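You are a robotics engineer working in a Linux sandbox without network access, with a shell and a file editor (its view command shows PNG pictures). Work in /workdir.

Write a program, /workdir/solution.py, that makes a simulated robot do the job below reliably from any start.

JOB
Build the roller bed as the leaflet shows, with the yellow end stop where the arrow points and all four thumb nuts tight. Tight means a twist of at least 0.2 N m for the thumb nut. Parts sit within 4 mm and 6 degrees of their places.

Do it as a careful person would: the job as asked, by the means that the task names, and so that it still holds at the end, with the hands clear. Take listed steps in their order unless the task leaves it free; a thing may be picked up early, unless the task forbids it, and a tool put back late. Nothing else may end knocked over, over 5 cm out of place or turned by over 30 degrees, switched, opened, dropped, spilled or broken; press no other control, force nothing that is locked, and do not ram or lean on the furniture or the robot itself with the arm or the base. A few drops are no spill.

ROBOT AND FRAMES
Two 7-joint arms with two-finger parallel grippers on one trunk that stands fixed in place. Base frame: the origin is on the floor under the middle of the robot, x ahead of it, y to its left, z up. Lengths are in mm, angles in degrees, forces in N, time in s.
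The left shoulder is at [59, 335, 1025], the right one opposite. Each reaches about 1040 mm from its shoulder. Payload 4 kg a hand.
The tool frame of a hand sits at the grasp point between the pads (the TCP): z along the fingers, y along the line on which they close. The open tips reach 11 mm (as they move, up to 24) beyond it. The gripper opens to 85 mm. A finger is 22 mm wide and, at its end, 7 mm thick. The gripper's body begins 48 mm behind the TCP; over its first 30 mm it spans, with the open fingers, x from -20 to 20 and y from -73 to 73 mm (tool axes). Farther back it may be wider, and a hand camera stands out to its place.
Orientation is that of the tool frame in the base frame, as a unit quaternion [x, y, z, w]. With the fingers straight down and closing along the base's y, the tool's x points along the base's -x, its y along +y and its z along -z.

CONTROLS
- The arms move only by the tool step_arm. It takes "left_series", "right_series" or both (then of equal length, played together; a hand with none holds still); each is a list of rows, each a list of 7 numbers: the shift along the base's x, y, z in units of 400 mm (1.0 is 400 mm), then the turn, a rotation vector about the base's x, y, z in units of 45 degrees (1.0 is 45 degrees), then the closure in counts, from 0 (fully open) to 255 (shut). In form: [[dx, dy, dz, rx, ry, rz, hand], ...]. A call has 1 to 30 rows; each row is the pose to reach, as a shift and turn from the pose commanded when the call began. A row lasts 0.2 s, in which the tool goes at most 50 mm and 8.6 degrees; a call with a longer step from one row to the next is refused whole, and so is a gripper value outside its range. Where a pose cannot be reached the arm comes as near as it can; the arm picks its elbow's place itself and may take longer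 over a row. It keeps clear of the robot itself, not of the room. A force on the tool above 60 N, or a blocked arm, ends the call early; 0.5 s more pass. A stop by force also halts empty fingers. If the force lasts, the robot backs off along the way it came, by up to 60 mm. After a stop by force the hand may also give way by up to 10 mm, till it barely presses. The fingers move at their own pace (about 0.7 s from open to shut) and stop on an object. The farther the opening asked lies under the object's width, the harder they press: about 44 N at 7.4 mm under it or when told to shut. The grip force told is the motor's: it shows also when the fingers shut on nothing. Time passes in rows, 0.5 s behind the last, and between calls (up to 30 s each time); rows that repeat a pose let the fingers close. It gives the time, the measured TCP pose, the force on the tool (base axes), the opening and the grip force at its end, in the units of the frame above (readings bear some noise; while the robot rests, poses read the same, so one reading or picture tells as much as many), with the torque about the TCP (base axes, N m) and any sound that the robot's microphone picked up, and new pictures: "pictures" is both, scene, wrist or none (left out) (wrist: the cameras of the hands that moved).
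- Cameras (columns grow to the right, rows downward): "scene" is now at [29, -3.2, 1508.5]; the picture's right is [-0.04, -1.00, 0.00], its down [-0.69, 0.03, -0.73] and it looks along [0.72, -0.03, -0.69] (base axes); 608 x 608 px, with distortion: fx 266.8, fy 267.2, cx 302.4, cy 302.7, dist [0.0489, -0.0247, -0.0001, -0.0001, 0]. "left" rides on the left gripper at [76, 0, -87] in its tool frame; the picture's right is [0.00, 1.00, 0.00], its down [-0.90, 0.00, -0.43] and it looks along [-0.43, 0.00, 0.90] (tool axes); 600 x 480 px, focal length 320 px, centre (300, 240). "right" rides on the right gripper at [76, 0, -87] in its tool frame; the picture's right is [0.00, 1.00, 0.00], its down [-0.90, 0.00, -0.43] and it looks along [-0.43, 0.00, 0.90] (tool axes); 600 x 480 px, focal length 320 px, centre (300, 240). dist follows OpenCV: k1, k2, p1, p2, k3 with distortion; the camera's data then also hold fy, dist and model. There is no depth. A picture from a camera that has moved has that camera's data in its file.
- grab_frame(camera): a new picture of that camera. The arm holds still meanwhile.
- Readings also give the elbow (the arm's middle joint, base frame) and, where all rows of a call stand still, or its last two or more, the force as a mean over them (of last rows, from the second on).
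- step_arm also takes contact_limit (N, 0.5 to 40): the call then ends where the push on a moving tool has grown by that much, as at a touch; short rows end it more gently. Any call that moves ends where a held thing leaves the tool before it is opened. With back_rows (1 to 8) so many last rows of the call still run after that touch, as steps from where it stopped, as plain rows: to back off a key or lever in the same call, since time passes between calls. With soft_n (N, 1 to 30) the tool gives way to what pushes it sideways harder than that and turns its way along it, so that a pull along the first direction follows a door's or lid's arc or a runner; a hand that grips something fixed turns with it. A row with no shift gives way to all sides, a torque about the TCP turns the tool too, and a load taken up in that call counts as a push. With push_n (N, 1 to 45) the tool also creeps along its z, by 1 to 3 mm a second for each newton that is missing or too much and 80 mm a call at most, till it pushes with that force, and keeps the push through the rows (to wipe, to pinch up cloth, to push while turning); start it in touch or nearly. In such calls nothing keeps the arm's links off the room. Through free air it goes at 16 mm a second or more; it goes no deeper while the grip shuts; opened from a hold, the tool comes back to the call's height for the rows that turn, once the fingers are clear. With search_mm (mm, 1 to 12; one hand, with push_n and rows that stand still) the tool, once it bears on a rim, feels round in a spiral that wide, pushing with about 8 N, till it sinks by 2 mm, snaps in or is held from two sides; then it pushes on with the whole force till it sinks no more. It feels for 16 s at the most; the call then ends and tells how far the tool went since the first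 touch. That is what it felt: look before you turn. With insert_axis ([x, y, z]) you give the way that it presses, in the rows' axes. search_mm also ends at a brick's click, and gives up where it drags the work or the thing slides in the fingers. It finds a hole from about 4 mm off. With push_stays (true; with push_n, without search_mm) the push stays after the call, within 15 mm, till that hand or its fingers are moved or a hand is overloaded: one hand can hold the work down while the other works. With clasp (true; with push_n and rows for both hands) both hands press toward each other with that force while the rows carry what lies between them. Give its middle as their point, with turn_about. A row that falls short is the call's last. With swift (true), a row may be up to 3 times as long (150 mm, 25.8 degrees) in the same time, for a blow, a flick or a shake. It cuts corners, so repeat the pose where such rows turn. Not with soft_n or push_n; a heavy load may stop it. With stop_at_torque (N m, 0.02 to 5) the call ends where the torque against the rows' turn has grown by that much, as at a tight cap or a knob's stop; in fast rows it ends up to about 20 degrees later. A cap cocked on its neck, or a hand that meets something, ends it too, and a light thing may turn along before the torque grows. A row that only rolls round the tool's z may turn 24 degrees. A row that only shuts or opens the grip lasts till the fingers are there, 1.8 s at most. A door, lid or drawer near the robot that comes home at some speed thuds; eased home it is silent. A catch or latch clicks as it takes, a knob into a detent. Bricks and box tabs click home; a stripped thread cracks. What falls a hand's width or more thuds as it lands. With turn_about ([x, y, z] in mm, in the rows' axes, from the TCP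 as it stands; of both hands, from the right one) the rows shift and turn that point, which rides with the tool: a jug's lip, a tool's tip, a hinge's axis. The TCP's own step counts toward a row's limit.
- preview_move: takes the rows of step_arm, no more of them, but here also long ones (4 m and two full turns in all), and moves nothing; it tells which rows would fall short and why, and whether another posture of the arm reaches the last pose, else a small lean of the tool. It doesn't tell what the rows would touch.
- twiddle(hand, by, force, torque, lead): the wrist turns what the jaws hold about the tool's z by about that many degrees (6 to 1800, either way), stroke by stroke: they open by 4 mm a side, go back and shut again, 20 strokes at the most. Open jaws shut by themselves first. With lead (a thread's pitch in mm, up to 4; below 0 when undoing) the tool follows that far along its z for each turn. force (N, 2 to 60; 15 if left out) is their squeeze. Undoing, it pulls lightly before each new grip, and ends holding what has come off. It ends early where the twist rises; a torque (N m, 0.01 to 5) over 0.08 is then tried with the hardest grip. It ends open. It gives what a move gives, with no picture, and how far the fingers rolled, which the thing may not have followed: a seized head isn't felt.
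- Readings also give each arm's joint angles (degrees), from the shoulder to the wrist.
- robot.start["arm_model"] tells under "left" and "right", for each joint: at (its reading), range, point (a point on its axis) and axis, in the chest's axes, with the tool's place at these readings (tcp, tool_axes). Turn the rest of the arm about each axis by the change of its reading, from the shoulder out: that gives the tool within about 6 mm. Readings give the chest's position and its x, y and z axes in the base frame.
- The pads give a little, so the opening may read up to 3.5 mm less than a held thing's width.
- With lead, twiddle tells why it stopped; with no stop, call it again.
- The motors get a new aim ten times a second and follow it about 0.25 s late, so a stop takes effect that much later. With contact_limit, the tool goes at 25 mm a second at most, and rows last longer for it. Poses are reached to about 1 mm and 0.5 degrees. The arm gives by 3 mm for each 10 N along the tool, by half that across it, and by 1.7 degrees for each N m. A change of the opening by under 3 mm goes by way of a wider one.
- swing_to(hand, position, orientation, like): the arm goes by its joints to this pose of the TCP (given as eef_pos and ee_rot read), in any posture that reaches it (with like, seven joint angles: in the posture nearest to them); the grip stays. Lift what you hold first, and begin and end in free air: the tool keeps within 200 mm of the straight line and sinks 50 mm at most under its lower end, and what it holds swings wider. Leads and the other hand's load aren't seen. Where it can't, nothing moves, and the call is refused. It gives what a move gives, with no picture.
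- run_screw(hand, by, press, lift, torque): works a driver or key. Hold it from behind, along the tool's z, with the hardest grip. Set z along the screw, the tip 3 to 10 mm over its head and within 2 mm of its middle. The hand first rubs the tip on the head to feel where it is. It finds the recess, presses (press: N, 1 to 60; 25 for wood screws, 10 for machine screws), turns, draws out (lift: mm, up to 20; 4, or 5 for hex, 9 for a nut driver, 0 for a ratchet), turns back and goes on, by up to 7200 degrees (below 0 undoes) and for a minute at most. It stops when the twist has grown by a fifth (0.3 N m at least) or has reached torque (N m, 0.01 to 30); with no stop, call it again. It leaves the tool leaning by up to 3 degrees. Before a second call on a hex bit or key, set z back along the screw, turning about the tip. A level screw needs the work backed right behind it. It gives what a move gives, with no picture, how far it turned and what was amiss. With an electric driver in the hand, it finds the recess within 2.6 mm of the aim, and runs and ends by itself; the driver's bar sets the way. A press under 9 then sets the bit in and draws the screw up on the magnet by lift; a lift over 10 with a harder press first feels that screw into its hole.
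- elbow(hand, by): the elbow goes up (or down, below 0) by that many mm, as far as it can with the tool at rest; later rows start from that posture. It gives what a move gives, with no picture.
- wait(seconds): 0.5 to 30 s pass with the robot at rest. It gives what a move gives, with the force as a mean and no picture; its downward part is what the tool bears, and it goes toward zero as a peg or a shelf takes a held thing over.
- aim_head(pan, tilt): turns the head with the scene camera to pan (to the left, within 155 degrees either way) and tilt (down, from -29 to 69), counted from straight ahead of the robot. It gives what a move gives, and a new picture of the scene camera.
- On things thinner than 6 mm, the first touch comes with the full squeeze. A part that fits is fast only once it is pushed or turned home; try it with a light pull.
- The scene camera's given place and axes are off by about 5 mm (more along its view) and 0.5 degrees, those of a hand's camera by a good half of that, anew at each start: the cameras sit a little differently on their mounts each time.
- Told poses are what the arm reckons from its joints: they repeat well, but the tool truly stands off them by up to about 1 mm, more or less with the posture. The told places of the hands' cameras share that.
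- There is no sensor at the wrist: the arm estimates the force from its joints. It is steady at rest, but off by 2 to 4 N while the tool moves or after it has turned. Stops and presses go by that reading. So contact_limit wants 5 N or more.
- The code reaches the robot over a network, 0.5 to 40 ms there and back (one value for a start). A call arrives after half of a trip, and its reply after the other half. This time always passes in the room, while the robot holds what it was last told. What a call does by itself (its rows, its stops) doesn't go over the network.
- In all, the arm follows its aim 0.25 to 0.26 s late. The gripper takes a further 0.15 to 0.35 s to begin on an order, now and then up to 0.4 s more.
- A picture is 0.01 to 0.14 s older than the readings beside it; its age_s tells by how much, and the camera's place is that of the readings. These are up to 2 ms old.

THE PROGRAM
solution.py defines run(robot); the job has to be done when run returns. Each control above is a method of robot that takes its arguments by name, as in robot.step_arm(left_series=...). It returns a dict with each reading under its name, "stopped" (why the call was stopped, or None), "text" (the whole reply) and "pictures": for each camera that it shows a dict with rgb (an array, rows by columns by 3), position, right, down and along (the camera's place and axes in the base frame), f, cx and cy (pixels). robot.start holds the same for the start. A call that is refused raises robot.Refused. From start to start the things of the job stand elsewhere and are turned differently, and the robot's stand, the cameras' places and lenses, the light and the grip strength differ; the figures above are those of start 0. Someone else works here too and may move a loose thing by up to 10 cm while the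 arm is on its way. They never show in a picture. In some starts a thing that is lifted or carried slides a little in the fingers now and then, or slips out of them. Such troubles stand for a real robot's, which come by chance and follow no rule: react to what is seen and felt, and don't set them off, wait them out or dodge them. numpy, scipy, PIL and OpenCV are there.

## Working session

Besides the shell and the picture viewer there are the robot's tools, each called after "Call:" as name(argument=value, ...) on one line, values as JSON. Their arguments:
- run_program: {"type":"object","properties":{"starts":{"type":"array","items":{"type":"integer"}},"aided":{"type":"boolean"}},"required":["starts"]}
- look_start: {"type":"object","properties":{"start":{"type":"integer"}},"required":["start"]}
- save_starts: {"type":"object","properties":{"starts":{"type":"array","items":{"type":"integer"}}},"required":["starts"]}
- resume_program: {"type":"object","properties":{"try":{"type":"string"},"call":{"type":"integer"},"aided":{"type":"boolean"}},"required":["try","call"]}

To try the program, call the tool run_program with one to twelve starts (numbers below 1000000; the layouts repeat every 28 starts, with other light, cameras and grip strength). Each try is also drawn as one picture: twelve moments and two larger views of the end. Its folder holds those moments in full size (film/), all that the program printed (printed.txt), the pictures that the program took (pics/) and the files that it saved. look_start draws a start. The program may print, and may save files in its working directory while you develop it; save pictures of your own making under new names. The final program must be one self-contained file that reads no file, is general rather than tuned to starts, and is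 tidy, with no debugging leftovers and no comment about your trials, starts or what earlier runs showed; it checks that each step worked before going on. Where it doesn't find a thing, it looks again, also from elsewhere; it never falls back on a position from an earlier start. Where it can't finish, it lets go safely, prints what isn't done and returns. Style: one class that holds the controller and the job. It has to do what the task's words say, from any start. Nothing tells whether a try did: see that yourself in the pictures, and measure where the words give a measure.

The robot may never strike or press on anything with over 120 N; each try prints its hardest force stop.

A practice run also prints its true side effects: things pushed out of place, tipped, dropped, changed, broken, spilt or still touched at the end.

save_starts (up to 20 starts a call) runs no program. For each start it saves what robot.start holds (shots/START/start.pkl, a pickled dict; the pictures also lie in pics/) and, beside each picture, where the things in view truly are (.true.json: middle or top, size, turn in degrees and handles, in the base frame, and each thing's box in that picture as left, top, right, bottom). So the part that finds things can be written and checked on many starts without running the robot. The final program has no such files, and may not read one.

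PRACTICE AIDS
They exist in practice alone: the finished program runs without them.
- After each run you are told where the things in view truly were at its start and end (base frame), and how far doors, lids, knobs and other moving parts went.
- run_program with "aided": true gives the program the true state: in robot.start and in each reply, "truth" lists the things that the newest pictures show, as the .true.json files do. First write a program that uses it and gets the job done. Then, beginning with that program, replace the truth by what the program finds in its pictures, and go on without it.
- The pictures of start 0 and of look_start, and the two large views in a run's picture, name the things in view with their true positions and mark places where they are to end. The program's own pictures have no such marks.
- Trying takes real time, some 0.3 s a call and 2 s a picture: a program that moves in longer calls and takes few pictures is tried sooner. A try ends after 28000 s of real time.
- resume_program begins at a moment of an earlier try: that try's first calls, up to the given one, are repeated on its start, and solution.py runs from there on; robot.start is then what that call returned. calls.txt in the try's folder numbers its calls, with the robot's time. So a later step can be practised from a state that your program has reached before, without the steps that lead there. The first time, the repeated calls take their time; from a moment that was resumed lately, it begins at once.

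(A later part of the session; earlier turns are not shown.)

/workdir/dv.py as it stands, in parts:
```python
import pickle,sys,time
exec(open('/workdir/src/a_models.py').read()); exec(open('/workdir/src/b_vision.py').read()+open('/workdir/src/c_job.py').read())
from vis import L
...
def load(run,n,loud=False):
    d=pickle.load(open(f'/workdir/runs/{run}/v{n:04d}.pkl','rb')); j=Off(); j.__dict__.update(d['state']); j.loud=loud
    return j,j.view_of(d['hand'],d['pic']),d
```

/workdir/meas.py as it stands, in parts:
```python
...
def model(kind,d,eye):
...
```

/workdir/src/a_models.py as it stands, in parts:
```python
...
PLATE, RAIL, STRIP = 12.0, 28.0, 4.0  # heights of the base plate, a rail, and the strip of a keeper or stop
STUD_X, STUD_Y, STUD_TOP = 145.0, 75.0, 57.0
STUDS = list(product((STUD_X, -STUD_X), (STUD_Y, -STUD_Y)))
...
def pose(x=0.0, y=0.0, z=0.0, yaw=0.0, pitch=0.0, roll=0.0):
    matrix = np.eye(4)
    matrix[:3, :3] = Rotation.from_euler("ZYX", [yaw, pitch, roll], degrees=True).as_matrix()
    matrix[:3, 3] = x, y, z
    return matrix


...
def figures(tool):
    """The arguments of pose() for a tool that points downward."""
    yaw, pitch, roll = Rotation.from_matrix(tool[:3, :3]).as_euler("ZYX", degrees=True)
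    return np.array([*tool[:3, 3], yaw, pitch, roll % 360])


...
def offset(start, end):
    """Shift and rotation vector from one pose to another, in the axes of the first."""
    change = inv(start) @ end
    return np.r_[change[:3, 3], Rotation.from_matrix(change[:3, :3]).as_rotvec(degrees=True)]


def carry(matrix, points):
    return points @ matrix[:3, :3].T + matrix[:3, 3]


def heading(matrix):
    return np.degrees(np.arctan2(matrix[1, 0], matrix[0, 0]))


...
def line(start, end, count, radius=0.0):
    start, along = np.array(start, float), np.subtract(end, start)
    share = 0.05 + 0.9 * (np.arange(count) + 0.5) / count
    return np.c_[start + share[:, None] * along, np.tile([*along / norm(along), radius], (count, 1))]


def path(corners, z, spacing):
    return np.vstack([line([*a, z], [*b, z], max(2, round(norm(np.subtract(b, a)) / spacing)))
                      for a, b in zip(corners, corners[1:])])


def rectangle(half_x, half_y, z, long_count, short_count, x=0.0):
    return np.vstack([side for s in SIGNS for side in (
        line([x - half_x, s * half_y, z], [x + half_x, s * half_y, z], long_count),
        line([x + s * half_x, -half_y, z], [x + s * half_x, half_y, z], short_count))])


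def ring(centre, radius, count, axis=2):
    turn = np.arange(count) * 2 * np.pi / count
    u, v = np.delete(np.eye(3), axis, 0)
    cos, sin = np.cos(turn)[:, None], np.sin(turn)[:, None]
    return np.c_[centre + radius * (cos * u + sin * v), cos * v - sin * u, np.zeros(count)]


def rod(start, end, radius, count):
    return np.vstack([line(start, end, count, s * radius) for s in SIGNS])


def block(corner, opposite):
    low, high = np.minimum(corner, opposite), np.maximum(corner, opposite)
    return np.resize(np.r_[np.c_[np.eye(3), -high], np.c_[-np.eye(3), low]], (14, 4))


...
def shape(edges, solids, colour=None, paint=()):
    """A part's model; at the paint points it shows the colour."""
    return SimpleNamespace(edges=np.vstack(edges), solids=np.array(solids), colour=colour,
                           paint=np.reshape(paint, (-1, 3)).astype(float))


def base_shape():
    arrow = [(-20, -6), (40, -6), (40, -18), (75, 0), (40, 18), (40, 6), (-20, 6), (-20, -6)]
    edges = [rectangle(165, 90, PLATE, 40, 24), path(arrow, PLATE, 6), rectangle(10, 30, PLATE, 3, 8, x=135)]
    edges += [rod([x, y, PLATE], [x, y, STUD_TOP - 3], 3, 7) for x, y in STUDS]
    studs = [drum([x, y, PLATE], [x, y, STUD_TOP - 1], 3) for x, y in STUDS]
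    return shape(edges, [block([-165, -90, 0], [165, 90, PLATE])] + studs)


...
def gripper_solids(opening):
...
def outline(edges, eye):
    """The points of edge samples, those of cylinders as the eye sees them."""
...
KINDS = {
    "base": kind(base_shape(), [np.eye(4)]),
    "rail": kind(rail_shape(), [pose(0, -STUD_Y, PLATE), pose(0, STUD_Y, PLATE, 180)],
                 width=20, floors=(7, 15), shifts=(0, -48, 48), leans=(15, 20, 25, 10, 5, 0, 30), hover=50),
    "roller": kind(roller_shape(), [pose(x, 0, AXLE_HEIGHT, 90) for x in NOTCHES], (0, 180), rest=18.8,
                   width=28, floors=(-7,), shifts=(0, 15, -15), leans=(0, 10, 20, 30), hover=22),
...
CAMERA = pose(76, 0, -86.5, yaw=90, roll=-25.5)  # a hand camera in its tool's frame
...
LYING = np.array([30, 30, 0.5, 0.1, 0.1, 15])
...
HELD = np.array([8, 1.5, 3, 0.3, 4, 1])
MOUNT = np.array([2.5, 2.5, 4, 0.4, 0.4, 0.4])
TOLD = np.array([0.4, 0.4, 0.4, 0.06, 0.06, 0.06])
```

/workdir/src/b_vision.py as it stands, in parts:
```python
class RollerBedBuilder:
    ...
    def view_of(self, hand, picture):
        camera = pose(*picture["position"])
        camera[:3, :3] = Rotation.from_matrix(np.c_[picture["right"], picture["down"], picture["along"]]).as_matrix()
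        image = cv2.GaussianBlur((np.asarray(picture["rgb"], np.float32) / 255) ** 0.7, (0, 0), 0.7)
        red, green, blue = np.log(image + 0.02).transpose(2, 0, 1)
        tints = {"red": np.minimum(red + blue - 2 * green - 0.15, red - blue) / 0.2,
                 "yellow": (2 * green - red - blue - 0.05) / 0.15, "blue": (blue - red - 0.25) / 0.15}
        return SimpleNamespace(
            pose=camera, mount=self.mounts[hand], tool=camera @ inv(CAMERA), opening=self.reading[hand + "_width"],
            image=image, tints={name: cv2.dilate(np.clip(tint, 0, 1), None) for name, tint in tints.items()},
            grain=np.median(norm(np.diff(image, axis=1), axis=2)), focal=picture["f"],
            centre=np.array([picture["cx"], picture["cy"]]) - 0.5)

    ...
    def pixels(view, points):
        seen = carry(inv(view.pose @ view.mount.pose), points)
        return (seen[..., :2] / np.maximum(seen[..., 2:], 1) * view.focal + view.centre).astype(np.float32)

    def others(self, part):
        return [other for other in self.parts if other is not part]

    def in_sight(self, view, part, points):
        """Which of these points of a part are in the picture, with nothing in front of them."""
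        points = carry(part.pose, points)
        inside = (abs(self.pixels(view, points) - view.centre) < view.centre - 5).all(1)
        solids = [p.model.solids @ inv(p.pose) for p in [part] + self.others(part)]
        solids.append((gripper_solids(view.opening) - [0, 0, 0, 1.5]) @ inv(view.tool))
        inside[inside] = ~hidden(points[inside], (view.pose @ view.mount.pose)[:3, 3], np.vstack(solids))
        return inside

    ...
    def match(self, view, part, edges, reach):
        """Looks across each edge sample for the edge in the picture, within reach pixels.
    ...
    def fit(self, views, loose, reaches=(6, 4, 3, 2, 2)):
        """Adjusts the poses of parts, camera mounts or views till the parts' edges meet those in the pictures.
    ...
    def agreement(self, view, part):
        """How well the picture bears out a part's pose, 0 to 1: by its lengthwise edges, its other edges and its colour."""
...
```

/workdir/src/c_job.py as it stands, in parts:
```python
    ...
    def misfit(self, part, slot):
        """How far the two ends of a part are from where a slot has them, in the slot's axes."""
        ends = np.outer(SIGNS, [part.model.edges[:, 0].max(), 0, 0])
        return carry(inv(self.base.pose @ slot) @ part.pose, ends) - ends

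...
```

View /workdir/pics/m.png

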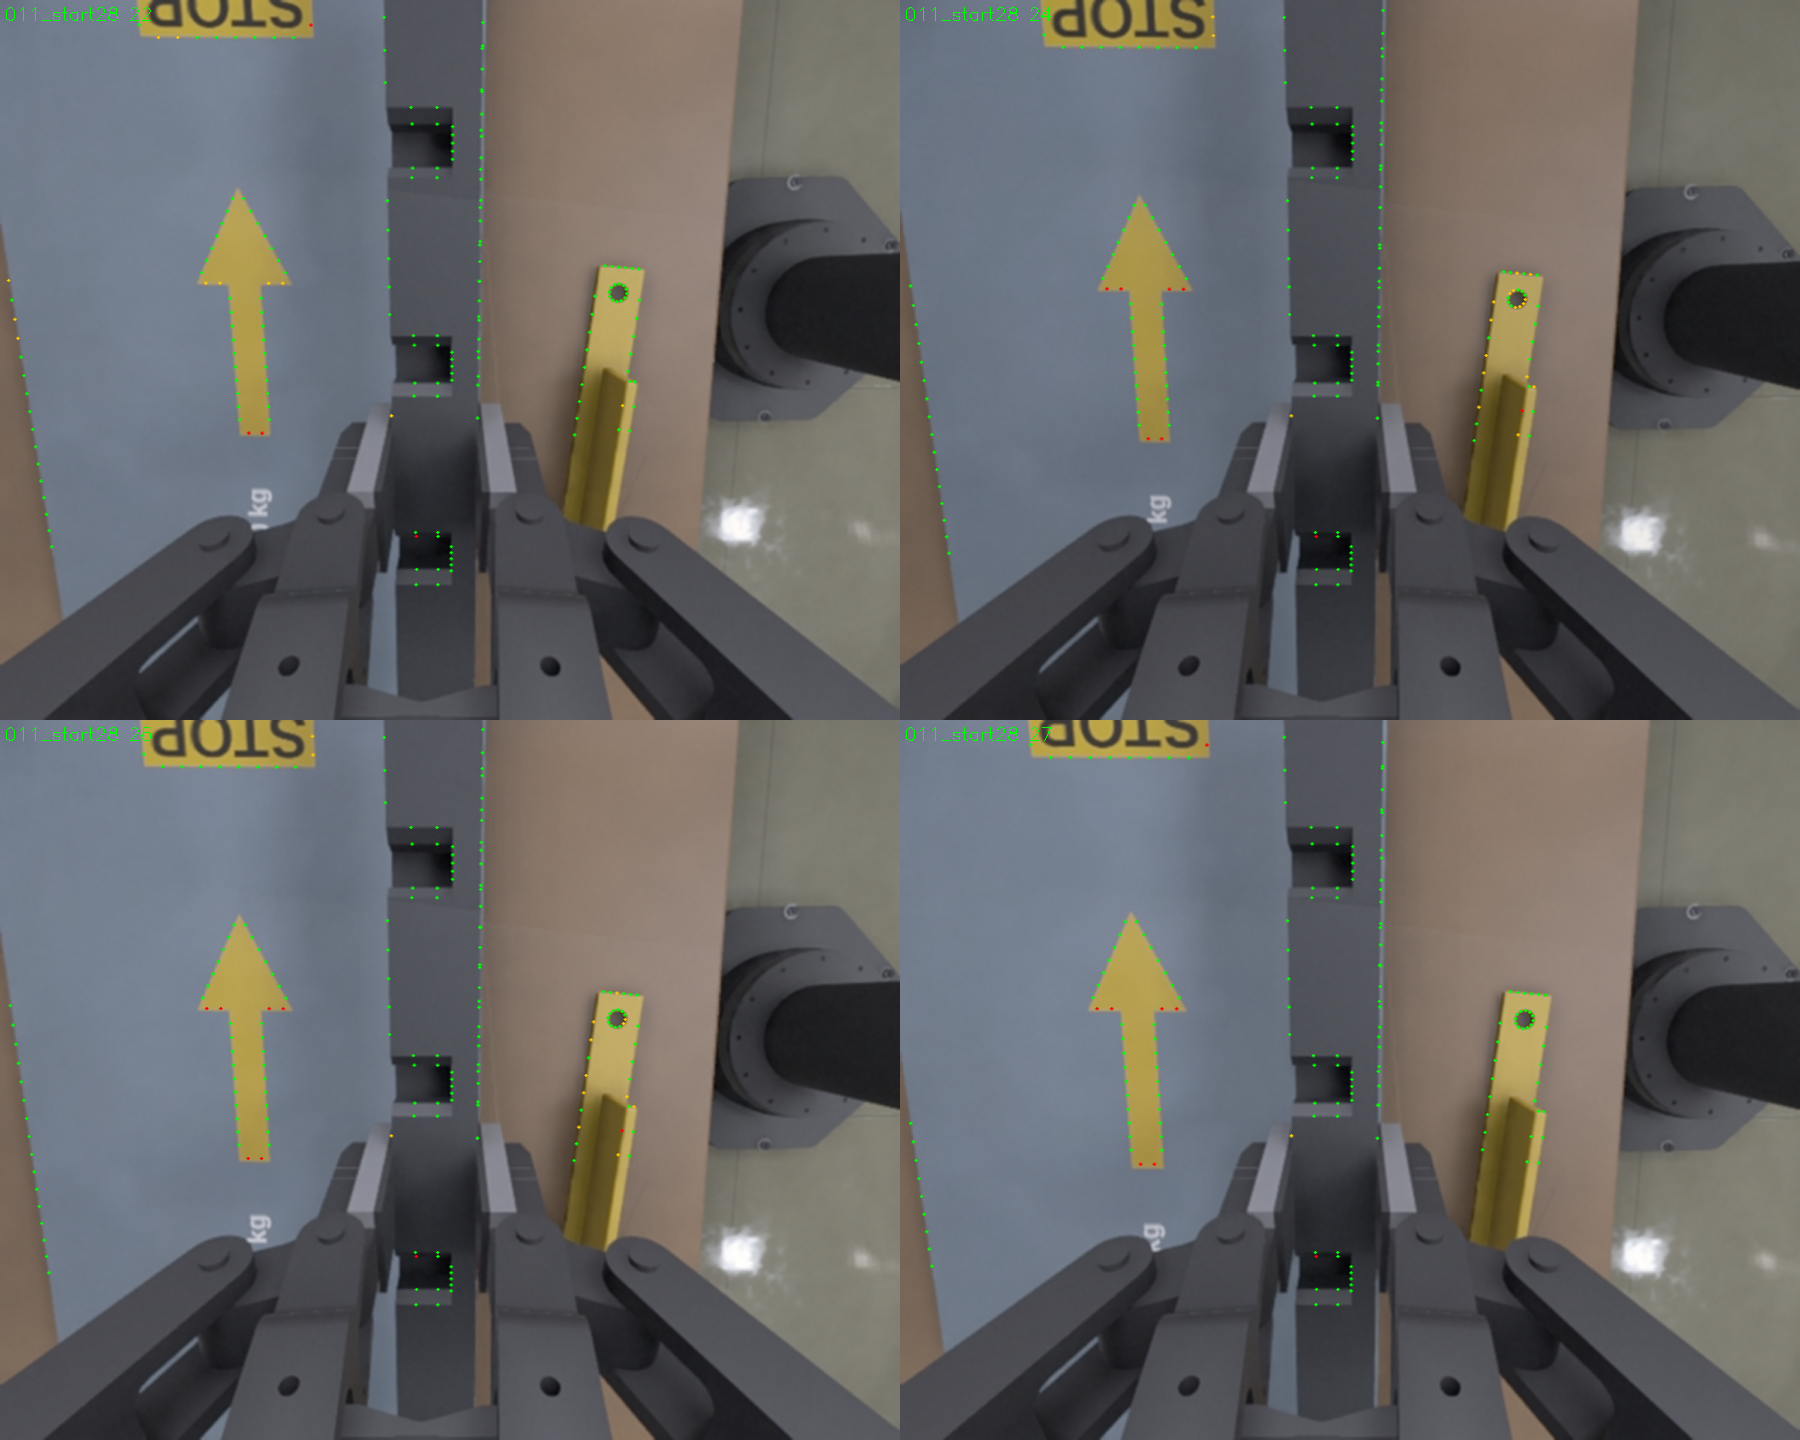

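```bash
cd /workdir && python3 -c "
from dv import *
j,v,d=load('011_start28',25)
print(d['truth']); print(d['pic'].keys(), d['pic']['f'])
print(j.base.pose[:3,3], heading(j.base.pose))
import glob
ks=set()
for f in glob.glob('shots/*/start.pkl'):
    s=pickle.load(open(f,'rb'))
    for h in ('left','right'): ks.add((tuple(sorted(s['pictures'][h])), round(s['pictures'][h]['f'])))
print(ks)
"; ls runs/011_start28 | head -20; cat lay.py | head -30
```

```text
[{'name': 'roller bed base', 'centre': [684.0, -26.0, 769.0], 'size': [330.0, 180.0, 57.0], 'yaw': -91.0, 'tilt': 0, 'foot_top_z': [740.0, 797.0]}, {'name': 'notched rail', 'centre': [609.0, -25.0, 815.0], 'size': [314.0, 20.0, 28.0], 'yaw': -91.0, 'tilt': 1, 'foot_top_z': [799.0, 830.0]}, {'name': 'keeper strip', 'centre': [682.0, 251.0, 751.0], 'size': [314.0, 20.0, 22.0], 'yaw': -1.0, 'tilt': 0, 'foot_top_z': [740.0, 762.0]}, {'name': 'notched rail', 'centre': [701.0, -227.0, 754.0], 'size': [314.0, 20.0, 28.0], 'yaw': -3.0, 'tilt': 0, 'foot_top_z': [740.0, 768.0]}, {'name': 'keeper strip', 'centre': [773.0, -280.0, 751.0], 'size': [314.0, 20.0, 22.0], 'yaw': 1.0, 'tilt': 0, 'foot_top_z': [740.0, 762.0]}, {'name': 'roller', 'centre': [547.0, 381.0, 759.0], 'size': [154.0, 27.0, 27.0], 'yaw': -91.0, 'tilt': 0, 'foot_top_z': [745.0, 772.0]}, {'name': 'roller', 'centre': [607.0, 381.0, 759.0], 'size': [154.0, 27.0, 27.0], 'yaw': -91.0, 'tilt': 0, 'foot_top_z': [745.0, 772.0]}, {'name': 'roller', 'centre': [667.0, 380.0, 759.0], 'size': [154.0, 27.0, 27.0], 'yaw': -91.0, 'tilt': 0, 'foot_top_z': [745.0, 772.0]}, {'name': 'roller', 'centre': [568.0, -440.0, 759.0], 'size': [154.0, 27.0, 27.0], 'yaw': -74.0, 'tilt': 0, 'foot_top_z': [745.0, 772.0]}, {'name': 'roller', 'centre': [626.0, -423.0, 759.0], 'size': [154.0, 27.0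, 27.0], 'yaw': -74.0, 'tilt': 0, 'foot_top_z': [745.0, 772.0]}, {'name': 'roller', 'centre': [683.0, -407.0, 759.0], 'size': [154.0, 27.0, 27.0], 'yaw': -74.0, 'tilt': 0, 'foot_top_z': [745.0, 772.0]}, {'name': 'end stop', 'centre': [546.0, 15.0, 756.0], 'size': [170.0, 18.0, 32.0], 'yaw': -96.0, 'tilt': 0, 'foot_top_z': [740.0, 772.0]}, {'name': 'thumb nut', 'centre': [826.0, -367.0, 749.0], 'size': [27.0, 27.0, 18.0], 'yaw': -19.0, 'tilt': 0, 'foot_top_z': [740.0, 758.0]}, {'name': 'thumb nut', 'centre': [769.0, -368.0, 749.0], 'size': [27.0, 27.0, 18.0], 'yaw': 12.0, 'tilt': 0, 'foot_top_z': [740.0, 758.0]}, {'name': 'roller rest', 'centre': [626.0, -423.0, 745.0], 'size': [60.0, 180.0, 10.0], 'yaw': -74.0, 'tilt': 0, 'foot_top_z': [740.0, 750.0]}, {'name': 'roller bed leaflet', 'centre': [1015.0, 84.0, 873.0], 'size': [420.0, 193.0, 265.0], 'yaw': -81.0, 'tilt': 0, 'foot_top_z': [740.0, 1005.0]}]
dict_keys(['position', 'right', 'down', 'along', 'f', 'cx', 'cy', 'age_s', 'rgb']) 319.5
[684.18 -26.05 738.93] -91.13946811550261
{(('age_s', 'along', 'cx', 'cy', 'down', 'f', 'position', 'rgb', 'right'), 320)}
c0011.pkl
calls.txt
film
film.png
log.txt
pics
printed.txt
solution.py
v0004.pkl
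v0005.pkl
v0007.pkl
v0008.pkl
v0010.pkl
v0011.pkl
v0014.pkl
v0022.pkl
v0024.pkl
v0025.pkl
v0027.pkl
v0029.pkl
import json,pickle,numpy as np,cv2
def things(s):
    T=[]
    for c in ('scene','left','right'):
        for t in json.load(open(f'shots/{s}/pics/000_{c}.true.json'))['things']:
            if not any(u['name']==t['name'] and u['centre']==t['centre'] for u in T): T.append(t)
    return T
if __name__=='__main__':
    ims=[];ims2=[]
    for s in range(28):
        T=things(s)
        im=np.full((200,440,3),255,np.uint8)
        for t in T:
            c=np.array(t['centre'][:2]);a=np.radians(t['yaw']);u=np.array([np.cos(a),np.sin(a)]);v=np.array([-u[1],u[0]])
            P=[c+u*i*t['size'][0]/2+v*j*t['size'][1]/2 for i,j in((1,1),(1,-1),(-1,-1),(-1,1))]
            P=np.array([[220-p[1]/3,(1000-p[0])/3] for p in P])
            col={'roller bed base':(200,120,0),'notched rail':(0,0,0),'keeper strip':(150,150,150),'roller':(255,0,0),'end stop':(0,200,220),'thumb nut':(0,0,255)}.get(t['name'],(0,255,0))
            cv2.polylines(im,[(P*16).astype(np.int32)],True,col,1,cv2.LINE_AA,4)
        cv2.putText(im,f'{s} n={len(T)}',(3,15),0,.5,(0,0,0))
        cv2.rectangle(im,(0,0),(439,199),(0,0,0))
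        ims.append(im)
        st=pickle.load(open(f'shots/{s}/start.pkl','rb'))
        b=[t for t in T if t['name']=='roller bed base'][0]
        print(s,b['centre'],b['size'],b['yaw'],b['foot_top_z'],st['left_eef_pos'],st['right_eef_pos'],st['chest position'],st['head pan, tilt'],st['pictures']['scene']['position'],st['pictures']['left']['f'],set((t['name'],tuple(t['size'])) for t in T if t['name'] not in('roller bed base',)) if s<3 else '')
        ims2.append(cv2.resize(st['pictures']['scene']['rgb'][170:410,100:500,::-1],None,fx=1.2,fy=1.2))
    cv2.imwrite('pics/lay.png',np.vstack([np.hstack(ims[i*4:i*4+4]) for i in range(7)]))
    cv2.imwrite('pics/lay2.png',np.vstack([np.hstack(ims2[i*4:i*4+4]) for i in range(7)]))
```

```bash
cd /workdir && for r in 28 15; do W=150 ./lg 011_start$r 15 400 EXP; echo; done
```

```text
25 t54 EXP --- 0 0 0 [0.12 -0.1 51.13 0.12 -0.37 49.78] F [3.1, -1.3, -0.2] T [0.04, 0.39, -0.03] 
27 t56 EXP top [-0.22 -0.53 45.04 -0.2 -0.12 41.95] F [-1.9, 0.9, -1.2] T [-0.04, -0.25, -0.02] STOP
32 t59 EXP --- 1 0 0 [0.63 -0.13 50.57 0.63 0.1 49.77] F [1.4, -0.1, -1.6] T [0.11, 0.15, -0.06] 
34 t60 EXP top [1.33 -0.41 48.45 1.36 0.33 44.48] F [-0.3, -0.4, 0.6] T [-0.11, -0.03, -0.02] STOP
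44 t66 EXP --- 0 1 0 [-0.02 0.57 50.33 -0.01 1.59 50.49] F [-0.5, -0.4, -2.9] T [-0.04, -0.12, 0.15] 
46 t67 EXP top [0.54 0.72 48.97 0.58 2.6 44.2 ] F [-0.3, 1.6, 1.8] T [-0.33, 0.05, 0.01] STOP
56 t72 EXP --- 0 -1 0 [0.75 -1.78 50.8 0.76 -1.04 49.38] F [-0.8, 0.0, -3.0] T [0.14, -0.12, -0.3] 
58 t74 EXP top [0.99 -1.11 48.24 1.02 -0.26 44.21] F [1.4, -1.2, 1.5] T [0.11, 0.04, 0.08] STOP
68 t79 EXP --- 0 0 0.35 [-0.27 2.8 50.37 -0.22 -2.76 49.55] F [-0.5, 1.6, -2.7] T [-0.13, 0.09, 0.18] 
70 t80 EXP top [-0.01 4.11 48.47 0.07 -0.58 42.76] F [-0.8, 1.2, 0.3] T [-0.03, -0.31, 0.02] STOP
80 t86 EXP --- -1 0 0 [-1.9 0.06 50.27 -1.9 0.12 50.92] F [-0.1, -1.9, -2.7] T [0.16, 0.04, -0.13] 
82 t88 EXP top [-0.89 1.5 48.67 -0.86 1.04 44.36] F [0.7, 0.8, 0.1] T [-0.25, 0.11, -0.05] STOP
92 t93 EXP --- 0 1.7 0 [-0.51 2.82 49.92 -0.5 1.99 50.16] F [0.0, 0.7, -1.3] T [0.07, 0.13, -0.07] 
94 t94 EXP top [0.29 2.83 45.55 0.3 2.48 42.59] F [-2.3, 1.7, 6.7] T [-0.29, 0.19, 0.05] 
101 t98 EXP --- 0 0 -0.6 [0.14 -1.8 49.72 0.16 1.9 49.61] F [0.0, -0.4, -1.4] T [0.02, 0.02, -0.08] 
103 t100 EXP top [0.26 -1.31 37.13 0.32 1.86 42.04] F [0.5, -0.4, 3.4] T [0.56, 0.16, 0.2] 
113 t105 EXP --- 0 -2.4 0 [-0.44 -2.95 49.99 -0.44 -2.24 50.42] F [-1.4, 0.0, -1.6] T [0.06, -0.32, -0.02] 
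115 t107 EXP top [0.99 -3.16 44.77 1.09 -0.84 37.4 ] F [0.9, 2.0, 4.3] T [-0.59, 0.23, -0.02] 

23 t53 EXP --- 0 0 0 [0.26 -0.36 51. 0.26 -0.58 49.51] F [1.0, -1.0, 0.5] T [0.29, -0.01, 0.03] 
25 t54 EXP top [-0.45 -0.36 37.76 -0.44 -0.21 36.51] F [0.2, 0.6, -2.6] T [-0.16, 0.16, 0.15] 
28 t60 EXP step [0.48 0.05 24.02 0.48 0.18 23.1 ] F [-1.9, -0.3, -0.7] T [0.17, -0.35, -0.16] 
35 t64 EXP --- 1 0 0 [1.39 -0.01 50.32 1.39 -0.41 49.53] F [1.8, 2.5, -4.0] T [-0.58, 0.48, 0.05] 
37 t65 EXP top [0.57 0.03 37.44 0.57 0.07 36.88] F [-1.2, -2.3, 1.0] T [0.49, -0.3, 0.1] 
40 t71 EXP step [0.62 0.19 25.38 0.62 0.05 25.13] F [1.2, 0.6, -3.9] T [0.02, 0.32, -0.29] 
50 t76 EXP --- 0 1 0 [-0.03 1.33 50.23 -0.02 0.96 49.07] F [-0.2, 0.8, -0.3] T [0.01, -0.22, 0.12] 
52 t78 EXP top [0.45 1.08 45.39 0.48 2.24 41.62] F [-2.7, 1.2, 6.4] T [0.01, -0.07, 0.07] 
59 t81 EXP --- 0 -1 0 [-0.32 -0.93 50.67 -0.32 -1.13 49.32] F [0.7, 0.3, -4.2] T [-0.29, 0.19, -0.07] 
61 t82 EXP top [-0.08 -0.55 38.02 -0.07 -0.37 36.58] F [0.4, 1.4, -1.1] T [-0.1, 0.01, 0.07] 
64 t88 EXP step [0.34 -0.9 24.89 0.35 -0.89 23.5 ] F [-1.3, -2.3, -1.6] T [0.35, -0.23, -0.15] 
74 t94 EXP --- 0 0 0.35 [-0.5 -0.02 51.02 -0.5 -0.08 49.43] F [1.4, 0.9, -2.3] T [-0.16, 0.12, 0.06] 
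76 t95 EXP top [-0.28 0.03 38.93 -0.28 0.23 37.48] F [-0.9, -0.4, 0.4] T [0.09, -0.03, 0.26] 
79 t101 EXP step [-0.58 -0.03 24.81 -0.58 0.5 23.52] F [-2.3, 0.9, -4.3] T [-0.26, -0.11, -0.34] 
89 t107 EXP --- -1 0 0 [-0.81 -0.66 51.24 -0.81 -0.69 49.99] F [2.2, -0.5, -0.8] T [0.17, 0.28, -0.07] 
91 t108 EXP top [-0.6 -0.45 37.98 -0.6 -0.62 36.28] F [-1.4, -1.8, -1.0] T [0.08, -0.2, 0.26] 
94 t114 EXP step [-1.16 -0.86 27.14 -1.16 0.51 27.5 ] F [0.6, -2.5, 2.7] T [0.17, 0.32, -0.11] 
104 t119 EXP --- 0 1.7 0 [0.36 2.11 48.78 0.36 2.23 50.19] F [-0.3, 0.1, -2.5] T [-0.21, 0.02, -0.02] 
106 t121 EXP top [0.85 2.18 45.09 0.88 3.41 40.94] F [-0.5, 0.2, 6.2] T [-0.09, -0.17, 0.16] 
115 t125 EXP --- 0 0 -0.6 [-0.44 -2.01 50.29 -0.42 1.35 49.46] F [0.8, -0.3, -2.0] T [0.21, 0.05, -0.37] 
117 t126 EXP top [-0.28 -1.71 37.99 -0.27 0.72 37.3 ] F [-0.5, -0.7, -2.8] T [-0.01, 0.05, 0.23] 
120 t132 EXP step [-0.4 -1.3 23.95 -0.37 0.07 27.93] F [-1.0, 1.3, 1.2] T [0.26, -0.07, 0.17] 
125 t134 EXP --- 0 -2.4 0 [-0.16 -2.56 50.26 -0.16 -2.38 49.58] F [-0.7, -1.6, -4.1] T [0.12, 0.05, -0.06] 
127 t136 EXP top [-0.06 -1.63 38.43 -0.06 -0.98 37.84] F [2.6, -0.6, -1.0] T [-0.18, -0.25, 0.14] 
130 t141 EXP step [0.45 -1.32 26.84 0.45 -0.89 26.94] F [2.4, 1.6, 5.0] T [0.15, 0.2, -0.38] 
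```

```bash
cd /workdir && cat > t7.py <<'EOF'
from dv import *
import glob
def base_p(p):
    hx,hy,pz,tail,sw,hb,hw,tip,dz,l0,l1,lw,lz=p
    arrow = [(tail,-sw),(hb,-sw),(hb,-hw),(tip,0),(hb,hw),(hb,sw),(tail,sw),(tail,-sw)]
    cnt=[10,3,7,7,3,10,3]
    edges = [rectangle(hx, hy, pz, 40, 24), np.vstack([line([*a,dz],[*b,dz],c) for a,b,c in zip(arrow,arrow[1:],cnt)]), rectangle((l1-l0)/2, lw, lz, 4, 10, x=(l0+l1)/2)]
    edges += [rod([x, y, PLATE], [x, y, STUD_TOP - 3], 3, 7) for x, y in STUDS]
    return np.vstack(edges)
names='hx hy pz tail sw hb hw tip dz l0 l1 lw lz'.split()
p0=np.array([165,90,12,-20,6,40,18,75,12.2,125,145,30,12.2],float); p=p0.copy()
jobs=[]
for run in ['011_start28','011_start15','011_start18','010_start0','010_start8','010_start15','010_start18']:
    j,v,d=load(run,14); views=[]
    for n in (4,5,7,8,10,11,14):
        d=pickle.load(open(f'runs/{run}/v{n:04d}.pkl','rb')); j.reading=d['state']['reading']; views.append(j.view_of(d['hand'],d['pic']))
    jobs.append((j,views))
for it in range(3):
    E=base_p(p); N=np.diag([1/1.5**2]*len(p)); g=N@(p0-p)
    for j,views in jobs:
        j.base.model=shape([E],j.base.model.solids); j.base.model.solids[0]=block([-164,-89,0],[164,89,11])
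        loose=[(q,LYING*[1,1,.2,.2,.2,1]) for q in j.parts]+[(m,MOUNT) for m in j.mounts.values()]+[(v,TOLD) for v in views]
        j.fit(views,loose,(3,2,2))
        col={id(t):slice(6*i,6*i+6) for i,(t,_) in enumerate(loose)}; n=6*len(loose)
        A=np.zeros((n+len(p),)*2); b=np.zeros(n+len(p)); A[:n,:n]=np.diag(np.concatenate([s for _,s in loose])**-2.)
        for v in views:
            for q in j.parts:
                eye=(inv(q.pose)@v.pose@v.mount.pose)[:3,3]
                vis=j.in_sight(v,q,outline(q.model.edges,eye)); e=q.model.edges[vis]
                if len(e)<5: continue
                f=j.match(v,q,e,2); w=f.clear/(1+(f.miss/.5)**2)*1.25
                J=np.zeros((len(e),n+len(p))); J[:,col[id(q)]]=f.by_part; J[:,col[id(v)]]=f.by_camera; J[:,col[id(v.mount)]]=f.by_camera
                if q is j.base:
                    for k in range(len(p)):
                        dp=p.copy(); dp[k]+=.1; J[:,n+k]=((base_p(dp)-E)[vis,:3]/.1*f.by_part[:,:3]).sum(1)
                A+=J.T@(J*w[:,None]); b+=J.T@(w*f.miss)*np.r_[np.ones(n),np.ones(len(p))]
        b[:n]=0
        S=A[n:,n:]-A[n:,:n]@np.linalg.solve(A[:n,:n],A[:n,n:]); N+=S; g+=b[n:]
        if it==2: print((np.linalg.solve(S+np.eye(len(p))*.3,b[n:])).round(2), j.base.pose[2,3].round(2))
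    p+=np.linalg.solve(N,g); print(dict(zip(names,p.round(2).tolist())))
print(np.sqrt(np.diag(inv(N))).round(2))
EOF
python3 t7.py
```

```text
{'hx': 164.89, 'hy': 89.76, 'pz': 11.94, 'tail': -20.29, 'sw': 6.09, 'hb': 39.74, 'hw': 18.18, 'tip': 75.13, 'dz': 12.7, 'l0': 124.82, 'l1': 145.0, 'lw': 30.09, 'lz': 12.59}
{'hx': 164.86, 'hy': 89.71, 'pz': 12.08, 'tail': -20.27, 'sw': 6.09, 'hb': 39.73, 'hw': 18.19, 'tip': 75.12, 'dz': 12.87, 'l0': 124.78, 'l1': 144.99, 'lw': 30.09, 'lz': 12.79}
[-0.06 -0.02 -0.01  0.15  0.    0.11 -0.02  0.05  0.1   0.07  0.07 -0.02  0.16] 739.73
[ 0.    0.04 -0.11 -0.04 -0.01 -0.06  0.02 -0.08  0.02 -0.17 -0.13 -0.03  0.08] 739.77
[-0.09 -0.02 -0.03  0.03  0.04  0.13  0.03  0.06  0.06  0.1   0.08 -0.01  0.09] 739.76
[-0.07 -0.15  0.2  -0.02 -0.01  0.14 -0.04  0.04  0.16  0.08  0.04 -0.01 -0.04] 739.66
[ 0.09  0.02 -0.06 -0.12 -0.06 -0.16 -0.02 -0.2  -0.11 -0.16 -0.23 -0.01 -0.15] 739.72
[ 0.01  0.03 -0.09 -0.05 -0.01 -0.09  0.02 -0.03  0.   -0.19 -0.14 -0.02  0.06] 739.78
[-0.11 -0.01 -0.04  0.06  0.04  0.03  0.08  0.05  0.07  0.08  0.08  0.    0.09] 739.76
{'hx': 164.82, 'hy': 89.69, 'pz': 12.07, 'tail': -20.26, 'sw': 6.09, 'hb': 39.73, 'hw': 18.19, 'tip': 75.12, 'dz': 12.89, 'l0': 124.76, 'l1': 144.96, 'lw': 30.08, 'lz': 12.82}
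[0.04 0.03 0.08 0.13 0.05 0.09 0.12 0.2  0.11 0.06 0.06 0.06 0.11]
```

```bash
cd /workdir && python3 - <<'EOF'
import re
s=open('src/a_models.py').read()
s=s.replace("""    edges = [rectangle(165, 90, PLATE, 40, 24), path(arrow, PLATE, 6), rectangle(10, 30, PLATE, 3, 8, x=135)]
""","""    print_height = PLATE + 0.65
    edges = [rectangle(164.8, 89.7, PLATE - 0.15, 40, 24), path(arrow, print_height, 5),
             rectangle(10, 30, print_height, 4, 10, x=135)]
""").replace("[block([-165, -90, 0], [165, 90, PLATE])] + studs","[block([-164.8, -89.7, 0], [164.8, 89.7, PLATE - 0.15])] + studs")
open('src/a_models.py','w').write(s)
s=open('src/b_vision.py').read()
s=s.replace("""        solids = [p.model.solids @ inv(p.pose) for p in [part] + self.others(part)]
        solids.append((gripper_solids(view.opening) - [0, 0, 0, 1.5]) @ inv(view.tool))
""","""        margin = np.array([0, 0, 0, 1.5])
        solids = [part.model.solids @ inv(part.pose), (gripper_solids(view.opening) - margin) @ inv(view.tool)]
        solids += [(other.model.solids - margin * (other is view.held)) @ inv(other.pose) for other in self.others(part)]
""").replace("""            pose=camera, mount=self.mounts[hand], tool=camera @ inv(CAMERA), opening=self.reading[hand + "_width"],
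""","""            pose=camera, mount=self.mounts[hand], tool=camera @ inv(CAMERA),
            opening=self.reading[hand + "_width"], held=self.held[hand],
""")
open('src/b_vision.py','w').write(s)
EOF
cat > t8.py <<'EOF'
from dv import *
import re
for run in sys.argv[1:]:
    j,v,d=load(run,14); views=[]; j.base.model=base_shape()
    for n in (4,5,7,8,10,11):
        d=pickle.load(open(f'runs/{run}/v{n:04d}.pkl','rb')); j.reading=d['state']['reading']; views.append(j.view_of(d['hand'],d['pic']))
    j.fit(views,[(q,LYING*[1,1,.2,.2,.2,1]) for q in j.parts]+[(m,MOUNT) for m in j.mounts.values()]+[(v,TOLD) for v in views],(3,2,2))
    B=j.base.pose.copy(); B[2,3]=740; M=j.mounts; print(run,B[:3,3],heading(B))
    for l in open(f'runs/{run}/log.txt'):
        if 'EXP' not in l or 'step' in l: continue
        n=int(l.split()[0]); j,v,d=load(run,n); h=d['hand']; j.mounts=M; v.mount=M[h]; j.base.model=base_shape(); j.base.pose=B.copy()
        p=j.held[h]; j.fit([v],[(p,HELD)],(12,8,5,3,2,2)); slot=min(KINDS['rail'].slots,key=lambda s:abs(j.misfit(p,s)[:,:2]).max())
        m0=j.misfit(p,slot); j.fit([v],[(j.base,np.array([30,30,.5,.05,.05,15]))],(5,4,3,2,2))
        print(n,l.split()[3],'kin',m0.round(1).ravel(),'vis',j.misfit(p,slot).round(1).ravel(),round(j.agreement(v,j.base),2),offset(B,j.base.pose).round(2))
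EOF
python3 t8.py 011_start28 011_start15
```

```text
011_start28 [683.79 -25.83 740.  ] -91.2089169468584
25 --- kin [ 0.6  0.6 50.   0.6 -0.2 48.8] vis [ 0.9  1.  50.2  0.9 -0.  49. ] 0.96 [-0.33 -0.32 -0.16 -0.01 -0.   -0.03]
27 top kin [ 0.7  0.7 43.5  0.7  0.5 40.6] vis [ 0.8  0.8 43.7  0.8  0.6 40.8] 0.96 [-0.12 -0.11 -0.18 -0.    0.    0.  ]
32 --- kin [ 1.7  0.8 48.2  1.7  0.7 47.8] vis [ 1.9  1.4 48.4  1.9  1.1 48. ] 0.96 [-0.17 -0.52 -0.27 -0.01  0.   -0.04]
34 top kin [ 2.6  0.9 45.8  2.6  1.2 42.3] vis [ 2.8  1.3 46.   2.8  1.4 42.5] 0.96 [-0.17 -0.31 -0.21 -0.01  0.   -0.02]
44 --- kin [ 1.8  2.  47.   1.8  2.1 48. ] vis [ 1.8  2.4 47.1  1.8  2.4 48.1] 0.96 [ 0.01 -0.4  -0.14 -0.02 -0.   -0.  ]
46 top kin [ 2.   2.1 45.9  2.1  2.6 41.8] vis [ 2.1  2.3 46.2  2.2  3.2 42.1] 0.96 [-0.16 -0.47 -0.29 -0.02 -0.01  0.06]
56 --- kin [ 1.5 -1.  48.6  1.5 -0.4 47.3] vis [ 1.8 -0.7 48.7  1.8 -0.2 47.5] 0.96 [-0.23 -0.22 -0.2  -0.01 -0.   -0.02]
58 top kin [ 1.8 -0.2 46.   1.8  0.7 41.9] vis [ 1.9  0.  46.3  2.   0.8 42.2] 0.96 [-0.15 -0.13 -0.3  -0.01  0.   -0.01]
68 --- kin [ 0.6  3.5 47.1  0.6 -1.1 46.4] vis [ 0.8  4.  47.2  0.8 -0.8 46.5] 0.96 [-0.14 -0.4  -0.12 -0.01 -0.   -0.03]
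70 top kin [ 0.5  4.1 46.3  0.6  0.4 40.4] vis [ 0.8  4.7 46.3  0.9  0.8 40.4] 0.96 [-0.25 -0.49 -0.05 -0.01 -0.   -0.03]
80 --- kin [-1.   1.7 47.5 -1.   1.3 47.9] vis [-0.7  1.7 47.8 -0.7  1.5 48.2] 0.96 [-0.4  -0.09 -0.31 -0.01  0.    0.05]
82 top kin [-0.1  2.4 46.3 -0.1  2.3 41.6] vis [ 0.1  2.7 46.4  0.2  2.5 41.7] 0.96 [-0.21 -0.23 -0.07 -0.01  0.   -0.02]
92 --- kin [-0.6  2.7 50.5 -0.6  2.5 49.2] vis [-0.6  3.2 50.5 -0.6  2.9 49.2] 0.96 [-0.03 -0.49 -0.02 -0.01 -0.   -0.  ]
94 top kin [-0.2  2.9 46.4 -0.2  3.3 41.8] vis [ 0.1  3.2 46.3  0.1  3.4 41.8] 0.96 [-0.25 -0.23  0.04 -0.01 -0.   -0.04]
101 --- kin [-0.4 -1.8 51.  -0.4  2.6 49.3] vis [-0.2 -1.5 51.1 -0.2  2.8 49.4] 0.96 [-0.15 -0.32 -0.1  -0.01  0.   -0.02]
103 top kin [-0.1 -1.5 38.3 -0.   2.1 41.7] vis [ 0.  -1.  38.6  0.   2.6 42. ] 0.96 [-0.07 -0.47 -0.3  -0.01  0.    0.01]
113 --- kin [-0.8 -2.9 51.3 -0.8 -1.5 50.4] vis [-0.9 -2.6 51.5 -0.9 -1.1 50.5] 0.96 [ 0.06 -0.34 -0.2  -0.01  0.    0.01]
115 top kin [ 0.4 -3.1 46.1  0.6 -0.2 37.3] vis [ 0.7 -2.8 46.4  0.8 -0.  37.6] 0.96 [-0.2  -0.25 -0.3  -0.01  0.   -0.02]
011_start15 [691.67 -12.89 740.  ] -93.78877499587209
23 --- kin [ 0.2  0.5 50.6  0.2  0.5 49. ] vis [ 0.7  0.2 50.5  0.7 -0.1 48.9] 0.96 [-0.4   0.4   0.15  0.01  0.   -0.06]
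25 top kin [-0.5  0.4 37.8 -0.5  0.4 36.2] vis [-0.1  0.3 37.6 -0.1  0.2 35.9] 0.96 [-0.39  0.21  0.27  0.01  0.   -0.03]
35 --- kin [ 0.9  0.6 50.8  0.9  0.7 49.5] vis [ 1.4  0.4 50.7  1.4  0.4 49.4] 0.96 [-0.49  0.26  0.1   0.01  0.   -0.02]
37 top kin [ 0.3  0.8 37.9  0.3  0.8 36.7] vis [ 0.7  0.6 37.9  0.7  0.6 36.7] 0.96 [-0.39  0.19  0.01  0.    0.   -0.02]
50 --- kin [-0.2  2.4 50.8 -0.2  2.5 49.4] vis [ 0.1  1.9 50.6  0.1  1.7 49.2] 0.96 [-0.26  0.61  0.19  0.01  0.   -0.06]
52 top kin [ 0.4  2.4 45.6  0.4  2.9 41.8] vis [ 0.9  2.1 45.6  0.9  2.6 41.7] 0.96 [-0.5   0.31  0.08  0.01  0.    0.  ]
59 --- kin [-0.7 -0.2 51.2 -0.7 -0.  49.7] vis [-0.2 -0.4 51.1 -0.2 -0.5 49.6] 0.96 [-0.48  0.33  0.13  0.    0.   -0.03]
61 top kin [-0.2  0.2 38.8 -0.2  0.3 37.1] vis [ 0.1 -0.  38.7  0.1  0.  37. ] 0.96 [-0.28  0.28  0.13  0.01  0.   -0.02]
74 --- kin [-0.9  0.8 52.3 -0.9  1.  50.6] vis [-0.5  0.5 52.1 -0.5  0.5 50.4] 0.96 [-0.42  0.37  0.22  0.01  0.   -0.04]
76 top kin [-0.6  0.9 40.1 -0.6  1.  38.6] vis [-0.1  0.7 40.  -0.1  0.6 38.4] 0.96 [-0.46  0.35  0.11  0.01  0.   -0.02]
89 --- kin [-1.6  0.2 53.  -1.6  0.4 51.5] vis [-0.8 -0.1 52.7 -0.8 -0.1 51.2] 0.96 [-0.72  0.42  0.26  0.01  0.   -0.02]
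91 top kin [-0.9  0.1 39.6 -0.9  0.2 37.7] vis [-0.6 -0.  39.4 -0.6 -0.2 37.5] 0.96 [-0.28  0.25  0.19  0.01  0.01 -0.03]
104 --- kin [ 0.3  3.  49.5  0.3  3.  51.3] vis [ 0.7  2.8 49.3  0.7  2.7 51.1] 0.96 [-0.37  0.22  0.19  0.01  0.01 -0.03]
106 top kin [ 0.8  3.3 45.7  0.8  4.2 41.9] vis [ 1.2  3.  45.6  1.2  3.8 41.7] 0.96 [-0.41  0.36  0.11  0.01  0.01  0.  ]
115 --- kin [-0.8 -1.1 51.3 -0.8  1.9 51.1] vis [-0.1 -1.4 51.2 -0.1  1.5 51. ] 0.96 [-0.6   0.36  0.13  0.01  0.01 -0.03]
117 top kin [-0.5 -0.9 39.  -0.4  1.1 38.8] vis [ 0.  -1.  39.   0.   0.7 38.8] 0.96 [-0.44  0.27  0.07  0.01  0.01 -0.03]
125 --- kin [-0.5 -1.9 51.4 -0.5 -1.8 51. ] vis [-0.  -2.  51.4 -0.  -2.  50.9] 0.96 [-0.46  0.12  0.1   0.01  0.01 -0.02]
127 top kin [-0.5 -1.  39.5 -0.5 -0.6 39.2] vis [ 0.1 -1.  39.6  0.1 -0.8 39.3] 0.96 [-0.64  0.18 -0.05  0.01  0.01 -0.04]
```

```bash
cd /workdir && cat > t9.py <<'EOF'
from dv import *
for run in sys.argv[1:]:
    for l in open(f'runs/{run}/log.txt'):
        if 'EXP' not in l: continue
        n=int(l.split()[0]); j,v,d=load(run,n); h=d['hand']; p=j.held[h]
        t=min([t for t in d['truth'] if t['name']=='notched rail'],key=lambda t:norm(np.array(t['centre'])-p.pose[:3,3]))
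        j.fit([v],[(p,HELD)],(12,8,5,3,2,2))
        z=carry(p.pose,np.array([[157,0,0],[-157,0,0.]]))[:,2]-752
        print(n,l.split()[3],z.round(1),'truth',t['foot_top_z'][0]-752,t['foot_top_z'][1]-780,'lean',figures(v.tool)[4].round(2),'grip',figures(inv(p.grip)).round(2), round(j.agreement(v,p),2))
        if n>62: break
EOF
python3 t9.py 011_start28 011_start15 011_start18
```

```text
25 --- [50.4 49. ] truth 47.0 50.0 lean -15.81 grip [ -3.84  -0.39  32.42  -0.09 -15.54 180.03] 0.96
27 top [43.8 40.8] truth 40.0 44.0 lean -16.01 grip [ -3.84  -0.39  32.41  -0.09 -15.56 180.04] 0.95
32 --- [48.5 47.9] truth 47.0 48.0 lean -15.5 grip [ -3.79  -0.38  32.43  -0.07 -15.4  180.06] 0.95
34 top [46.2 42.5] truth 41.0 46.0 lean -15.93 grip [ -3.79  -0.38  32.42  -0.07 -15.4  180.07] 0.95
44 --- [47.3 48.1] truth 47.0 47.0 lean -15.09 grip [ -3.75  -0.38  32.39  -0.09 -15.22 180.11] 0.95
46 top [46.2 42. ] truth 41.0 46.0 lean -15.92 grip [ -3.76  -0.38  32.4   -0.1  -15.24 180.12] 0.94
56 --- [48.9 47.5] truth 47.0 48.0 lean -15.34 grip [ -3.71  -0.4   32.42  -0.11 -15.15 180.18] 0.95
58 top [46.3 42.1] truth 41.0 46.0 lean -15.83 grip [ -3.69  -0.38  32.42  -0.11 -15.09 180.19] 0.94
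68 --- [47.4 46.6] truth 46.0 47.0 lean -15.21 grip [ -3.65  -0.38  32.42  -0.12 -15.01 180.23] 0.95
23 --- [51.  49.2] truth 49.0 50.0 lean -15.12 grip [ -3.41  -0.26  32.69   0.16 -14.8  180.01] 0.94
25 top [38.2 36.4] truth 36.0 37.0 lean -15.12 grip [ -3.4   -0.27  32.71   0.18 -14.78 180.02] 0.94
28 step [24.6 23.1] truth 23.0 24.0 lean -15.13 grip [ -3.41  -0.27  32.71   0.17 -14.79 180.04] 0.94
35 --- [51.2 49.6] truth 49.0 50.0 lean -15.12 grip [ -3.41  -0.25  32.71   0.17 -14.82 180.08] 0.95
37 top [38.3 36.9] truth 36.0 38.0 lean -15.1 grip [ -3.42  -0.26  32.71   0.18 -14.83 180.09] 0.94
40 step [26.5 25.4] truth 25.0 26.0 lean -15.05 grip [ -3.42  -0.26  32.71   0.16 -14.85 180.1 ] 0.94
50 --- [51.1 49.5] truth 49.0 50.0 lean -15.09 grip [ -3.43  -0.28  32.73   0.16 -14.88 180.15] 0.94
52 top [46. 42.] truth 41.0 46.0 lean -15.45 grip [ -3.4   -0.26  32.7    0.16 -14.8  180.16] 0.94
59 --- [51.6 49.9] truth 49.0 51.0 lean -15.03 grip [ -3.36  -0.27  32.75   0.16 -14.69 180.2 ] 0.94
61 top [39.2 37.3] truth 37.0 39.0 lean -15.03 grip [ -3.37  -0.27  32.74   0.15 -14.72 180.2 ] 0.94
64 step [26.4 24.5] truth 24.0 26.0 lean -15.01 grip [ -3.36  -0.27  32.74   0.15 -14.68 180.21] 0.94
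24 --- [49.7 48.8] truth 48.0 49.0 lean -15.03 grip [ -3.59  -0.12  32.69  -0.02 -14.83 180.02] 0.88
26 top [37.9 36.7] truth 36.0 37.0 lean -14.72 grip [ -3.61  -0.12  32.62  -0.02 -14.86 180.03] 0.89
29 step [24.8 23.6] truth 23.0 24.0 lean -14.7 grip [ -3.47  -0.13  32.67  -0.03 -14.5  180.04] 0.89
32 --- [51.1 49.8] truth 49.0 50.0 lean -14.76 grip [ -3.49  -0.16  32.69  -0.06 -14.54 180.06] 0.88
34 top [38.1 36.5] truth 36.0 37.0 lean -14.73 grip [ -3.48  -0.14  32.67  -0.08 -14.53 180.07] 0.87
37 step [24.9 23.8] truth 24.0 24.0 lean -14.72 grip [ -3.45  -0.12  32.68  -0.09 -14.44 180.07] 0.91
47 --- [51.  50.7] truth 50.0 50.0 lean -14.6 grip [ -3.51  -0.15  32.69  -0.09 -14.57 180.12] 0.89
49 top [38.6 38.7] truth 38.0 38.0 lean -14.59 grip [ -3.49  -0.15  32.68  -0.09 -14.56 180.13] 0.9
52 step [24.3 23.8] truth 23.0 24.0 lean -14.62 grip [ -3.51  -0.16  32.61  -0.08 -14.59 180.14] 0.87
62 --- [50.4 50.4] truth 49.0 50.0 lean -14.57 grip [ -3.5   -0.21  32.67  -0.08 -14.58 180.21] 0.86
64 top [39.8 39.5] truth 39.0 39.0 lean -14.59 grip [ -3.49  -0.22  32.7   -0.07 -14.56 180.22] 0.89
```

```bash
cd /workdir && cat > t10.py <<'EOF'
from dv import *
run='011_start18'; j,v,d=load(run,14); ims=[]
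for n in (7,8,10,11):
    d=pickle.load(open(f'runs/{run}/v{n:04d}.pkl','rb')); j.reading=d['state']['reading']; v=j.view_of(d['hand'],d['pic'])
    for x,y in STUDS:
        c=j.pixels(v,carry(j.base.pose,np.array([[x,y,38.]])))[0]
        if not(45<c[0]<555 and 45<c[1]<435): continue
        M=np.array([[4,0,180-4*c[0]],[0,4,180-4*c[1]]]); im=cv2.warpAffine(d['pic']['rgb'][:,:,::-1].copy(),M,(360,360),flags=cv2.INTER_CUBIC)
        for z,col in((57,(0,0,255)),(53,(0,255,0)),(40,(255,0,0)),(12,(255,0,255))):
            for q in j.pixels(v,carry(j.base.pose,ring([x,y,z],3,12)[:,:3])): cv2.circle(im,tuple((M@[*q,1]).round().astype(int)),1,col,-1)
        cv2.putText(im,f'{n} {x} {y}',(4,16),0,.5,(0,255,255)); ims.append(im)
while len(ims)%4: ims.append(ims[0]*0)
cv2.imwrite('pics/m.png',np.vstack([np.hstack(ims[i:i+4]) for i in range(0,len(ims),4)][:2]))
EOF
python3 t10.py
```

```text
(no output)
```

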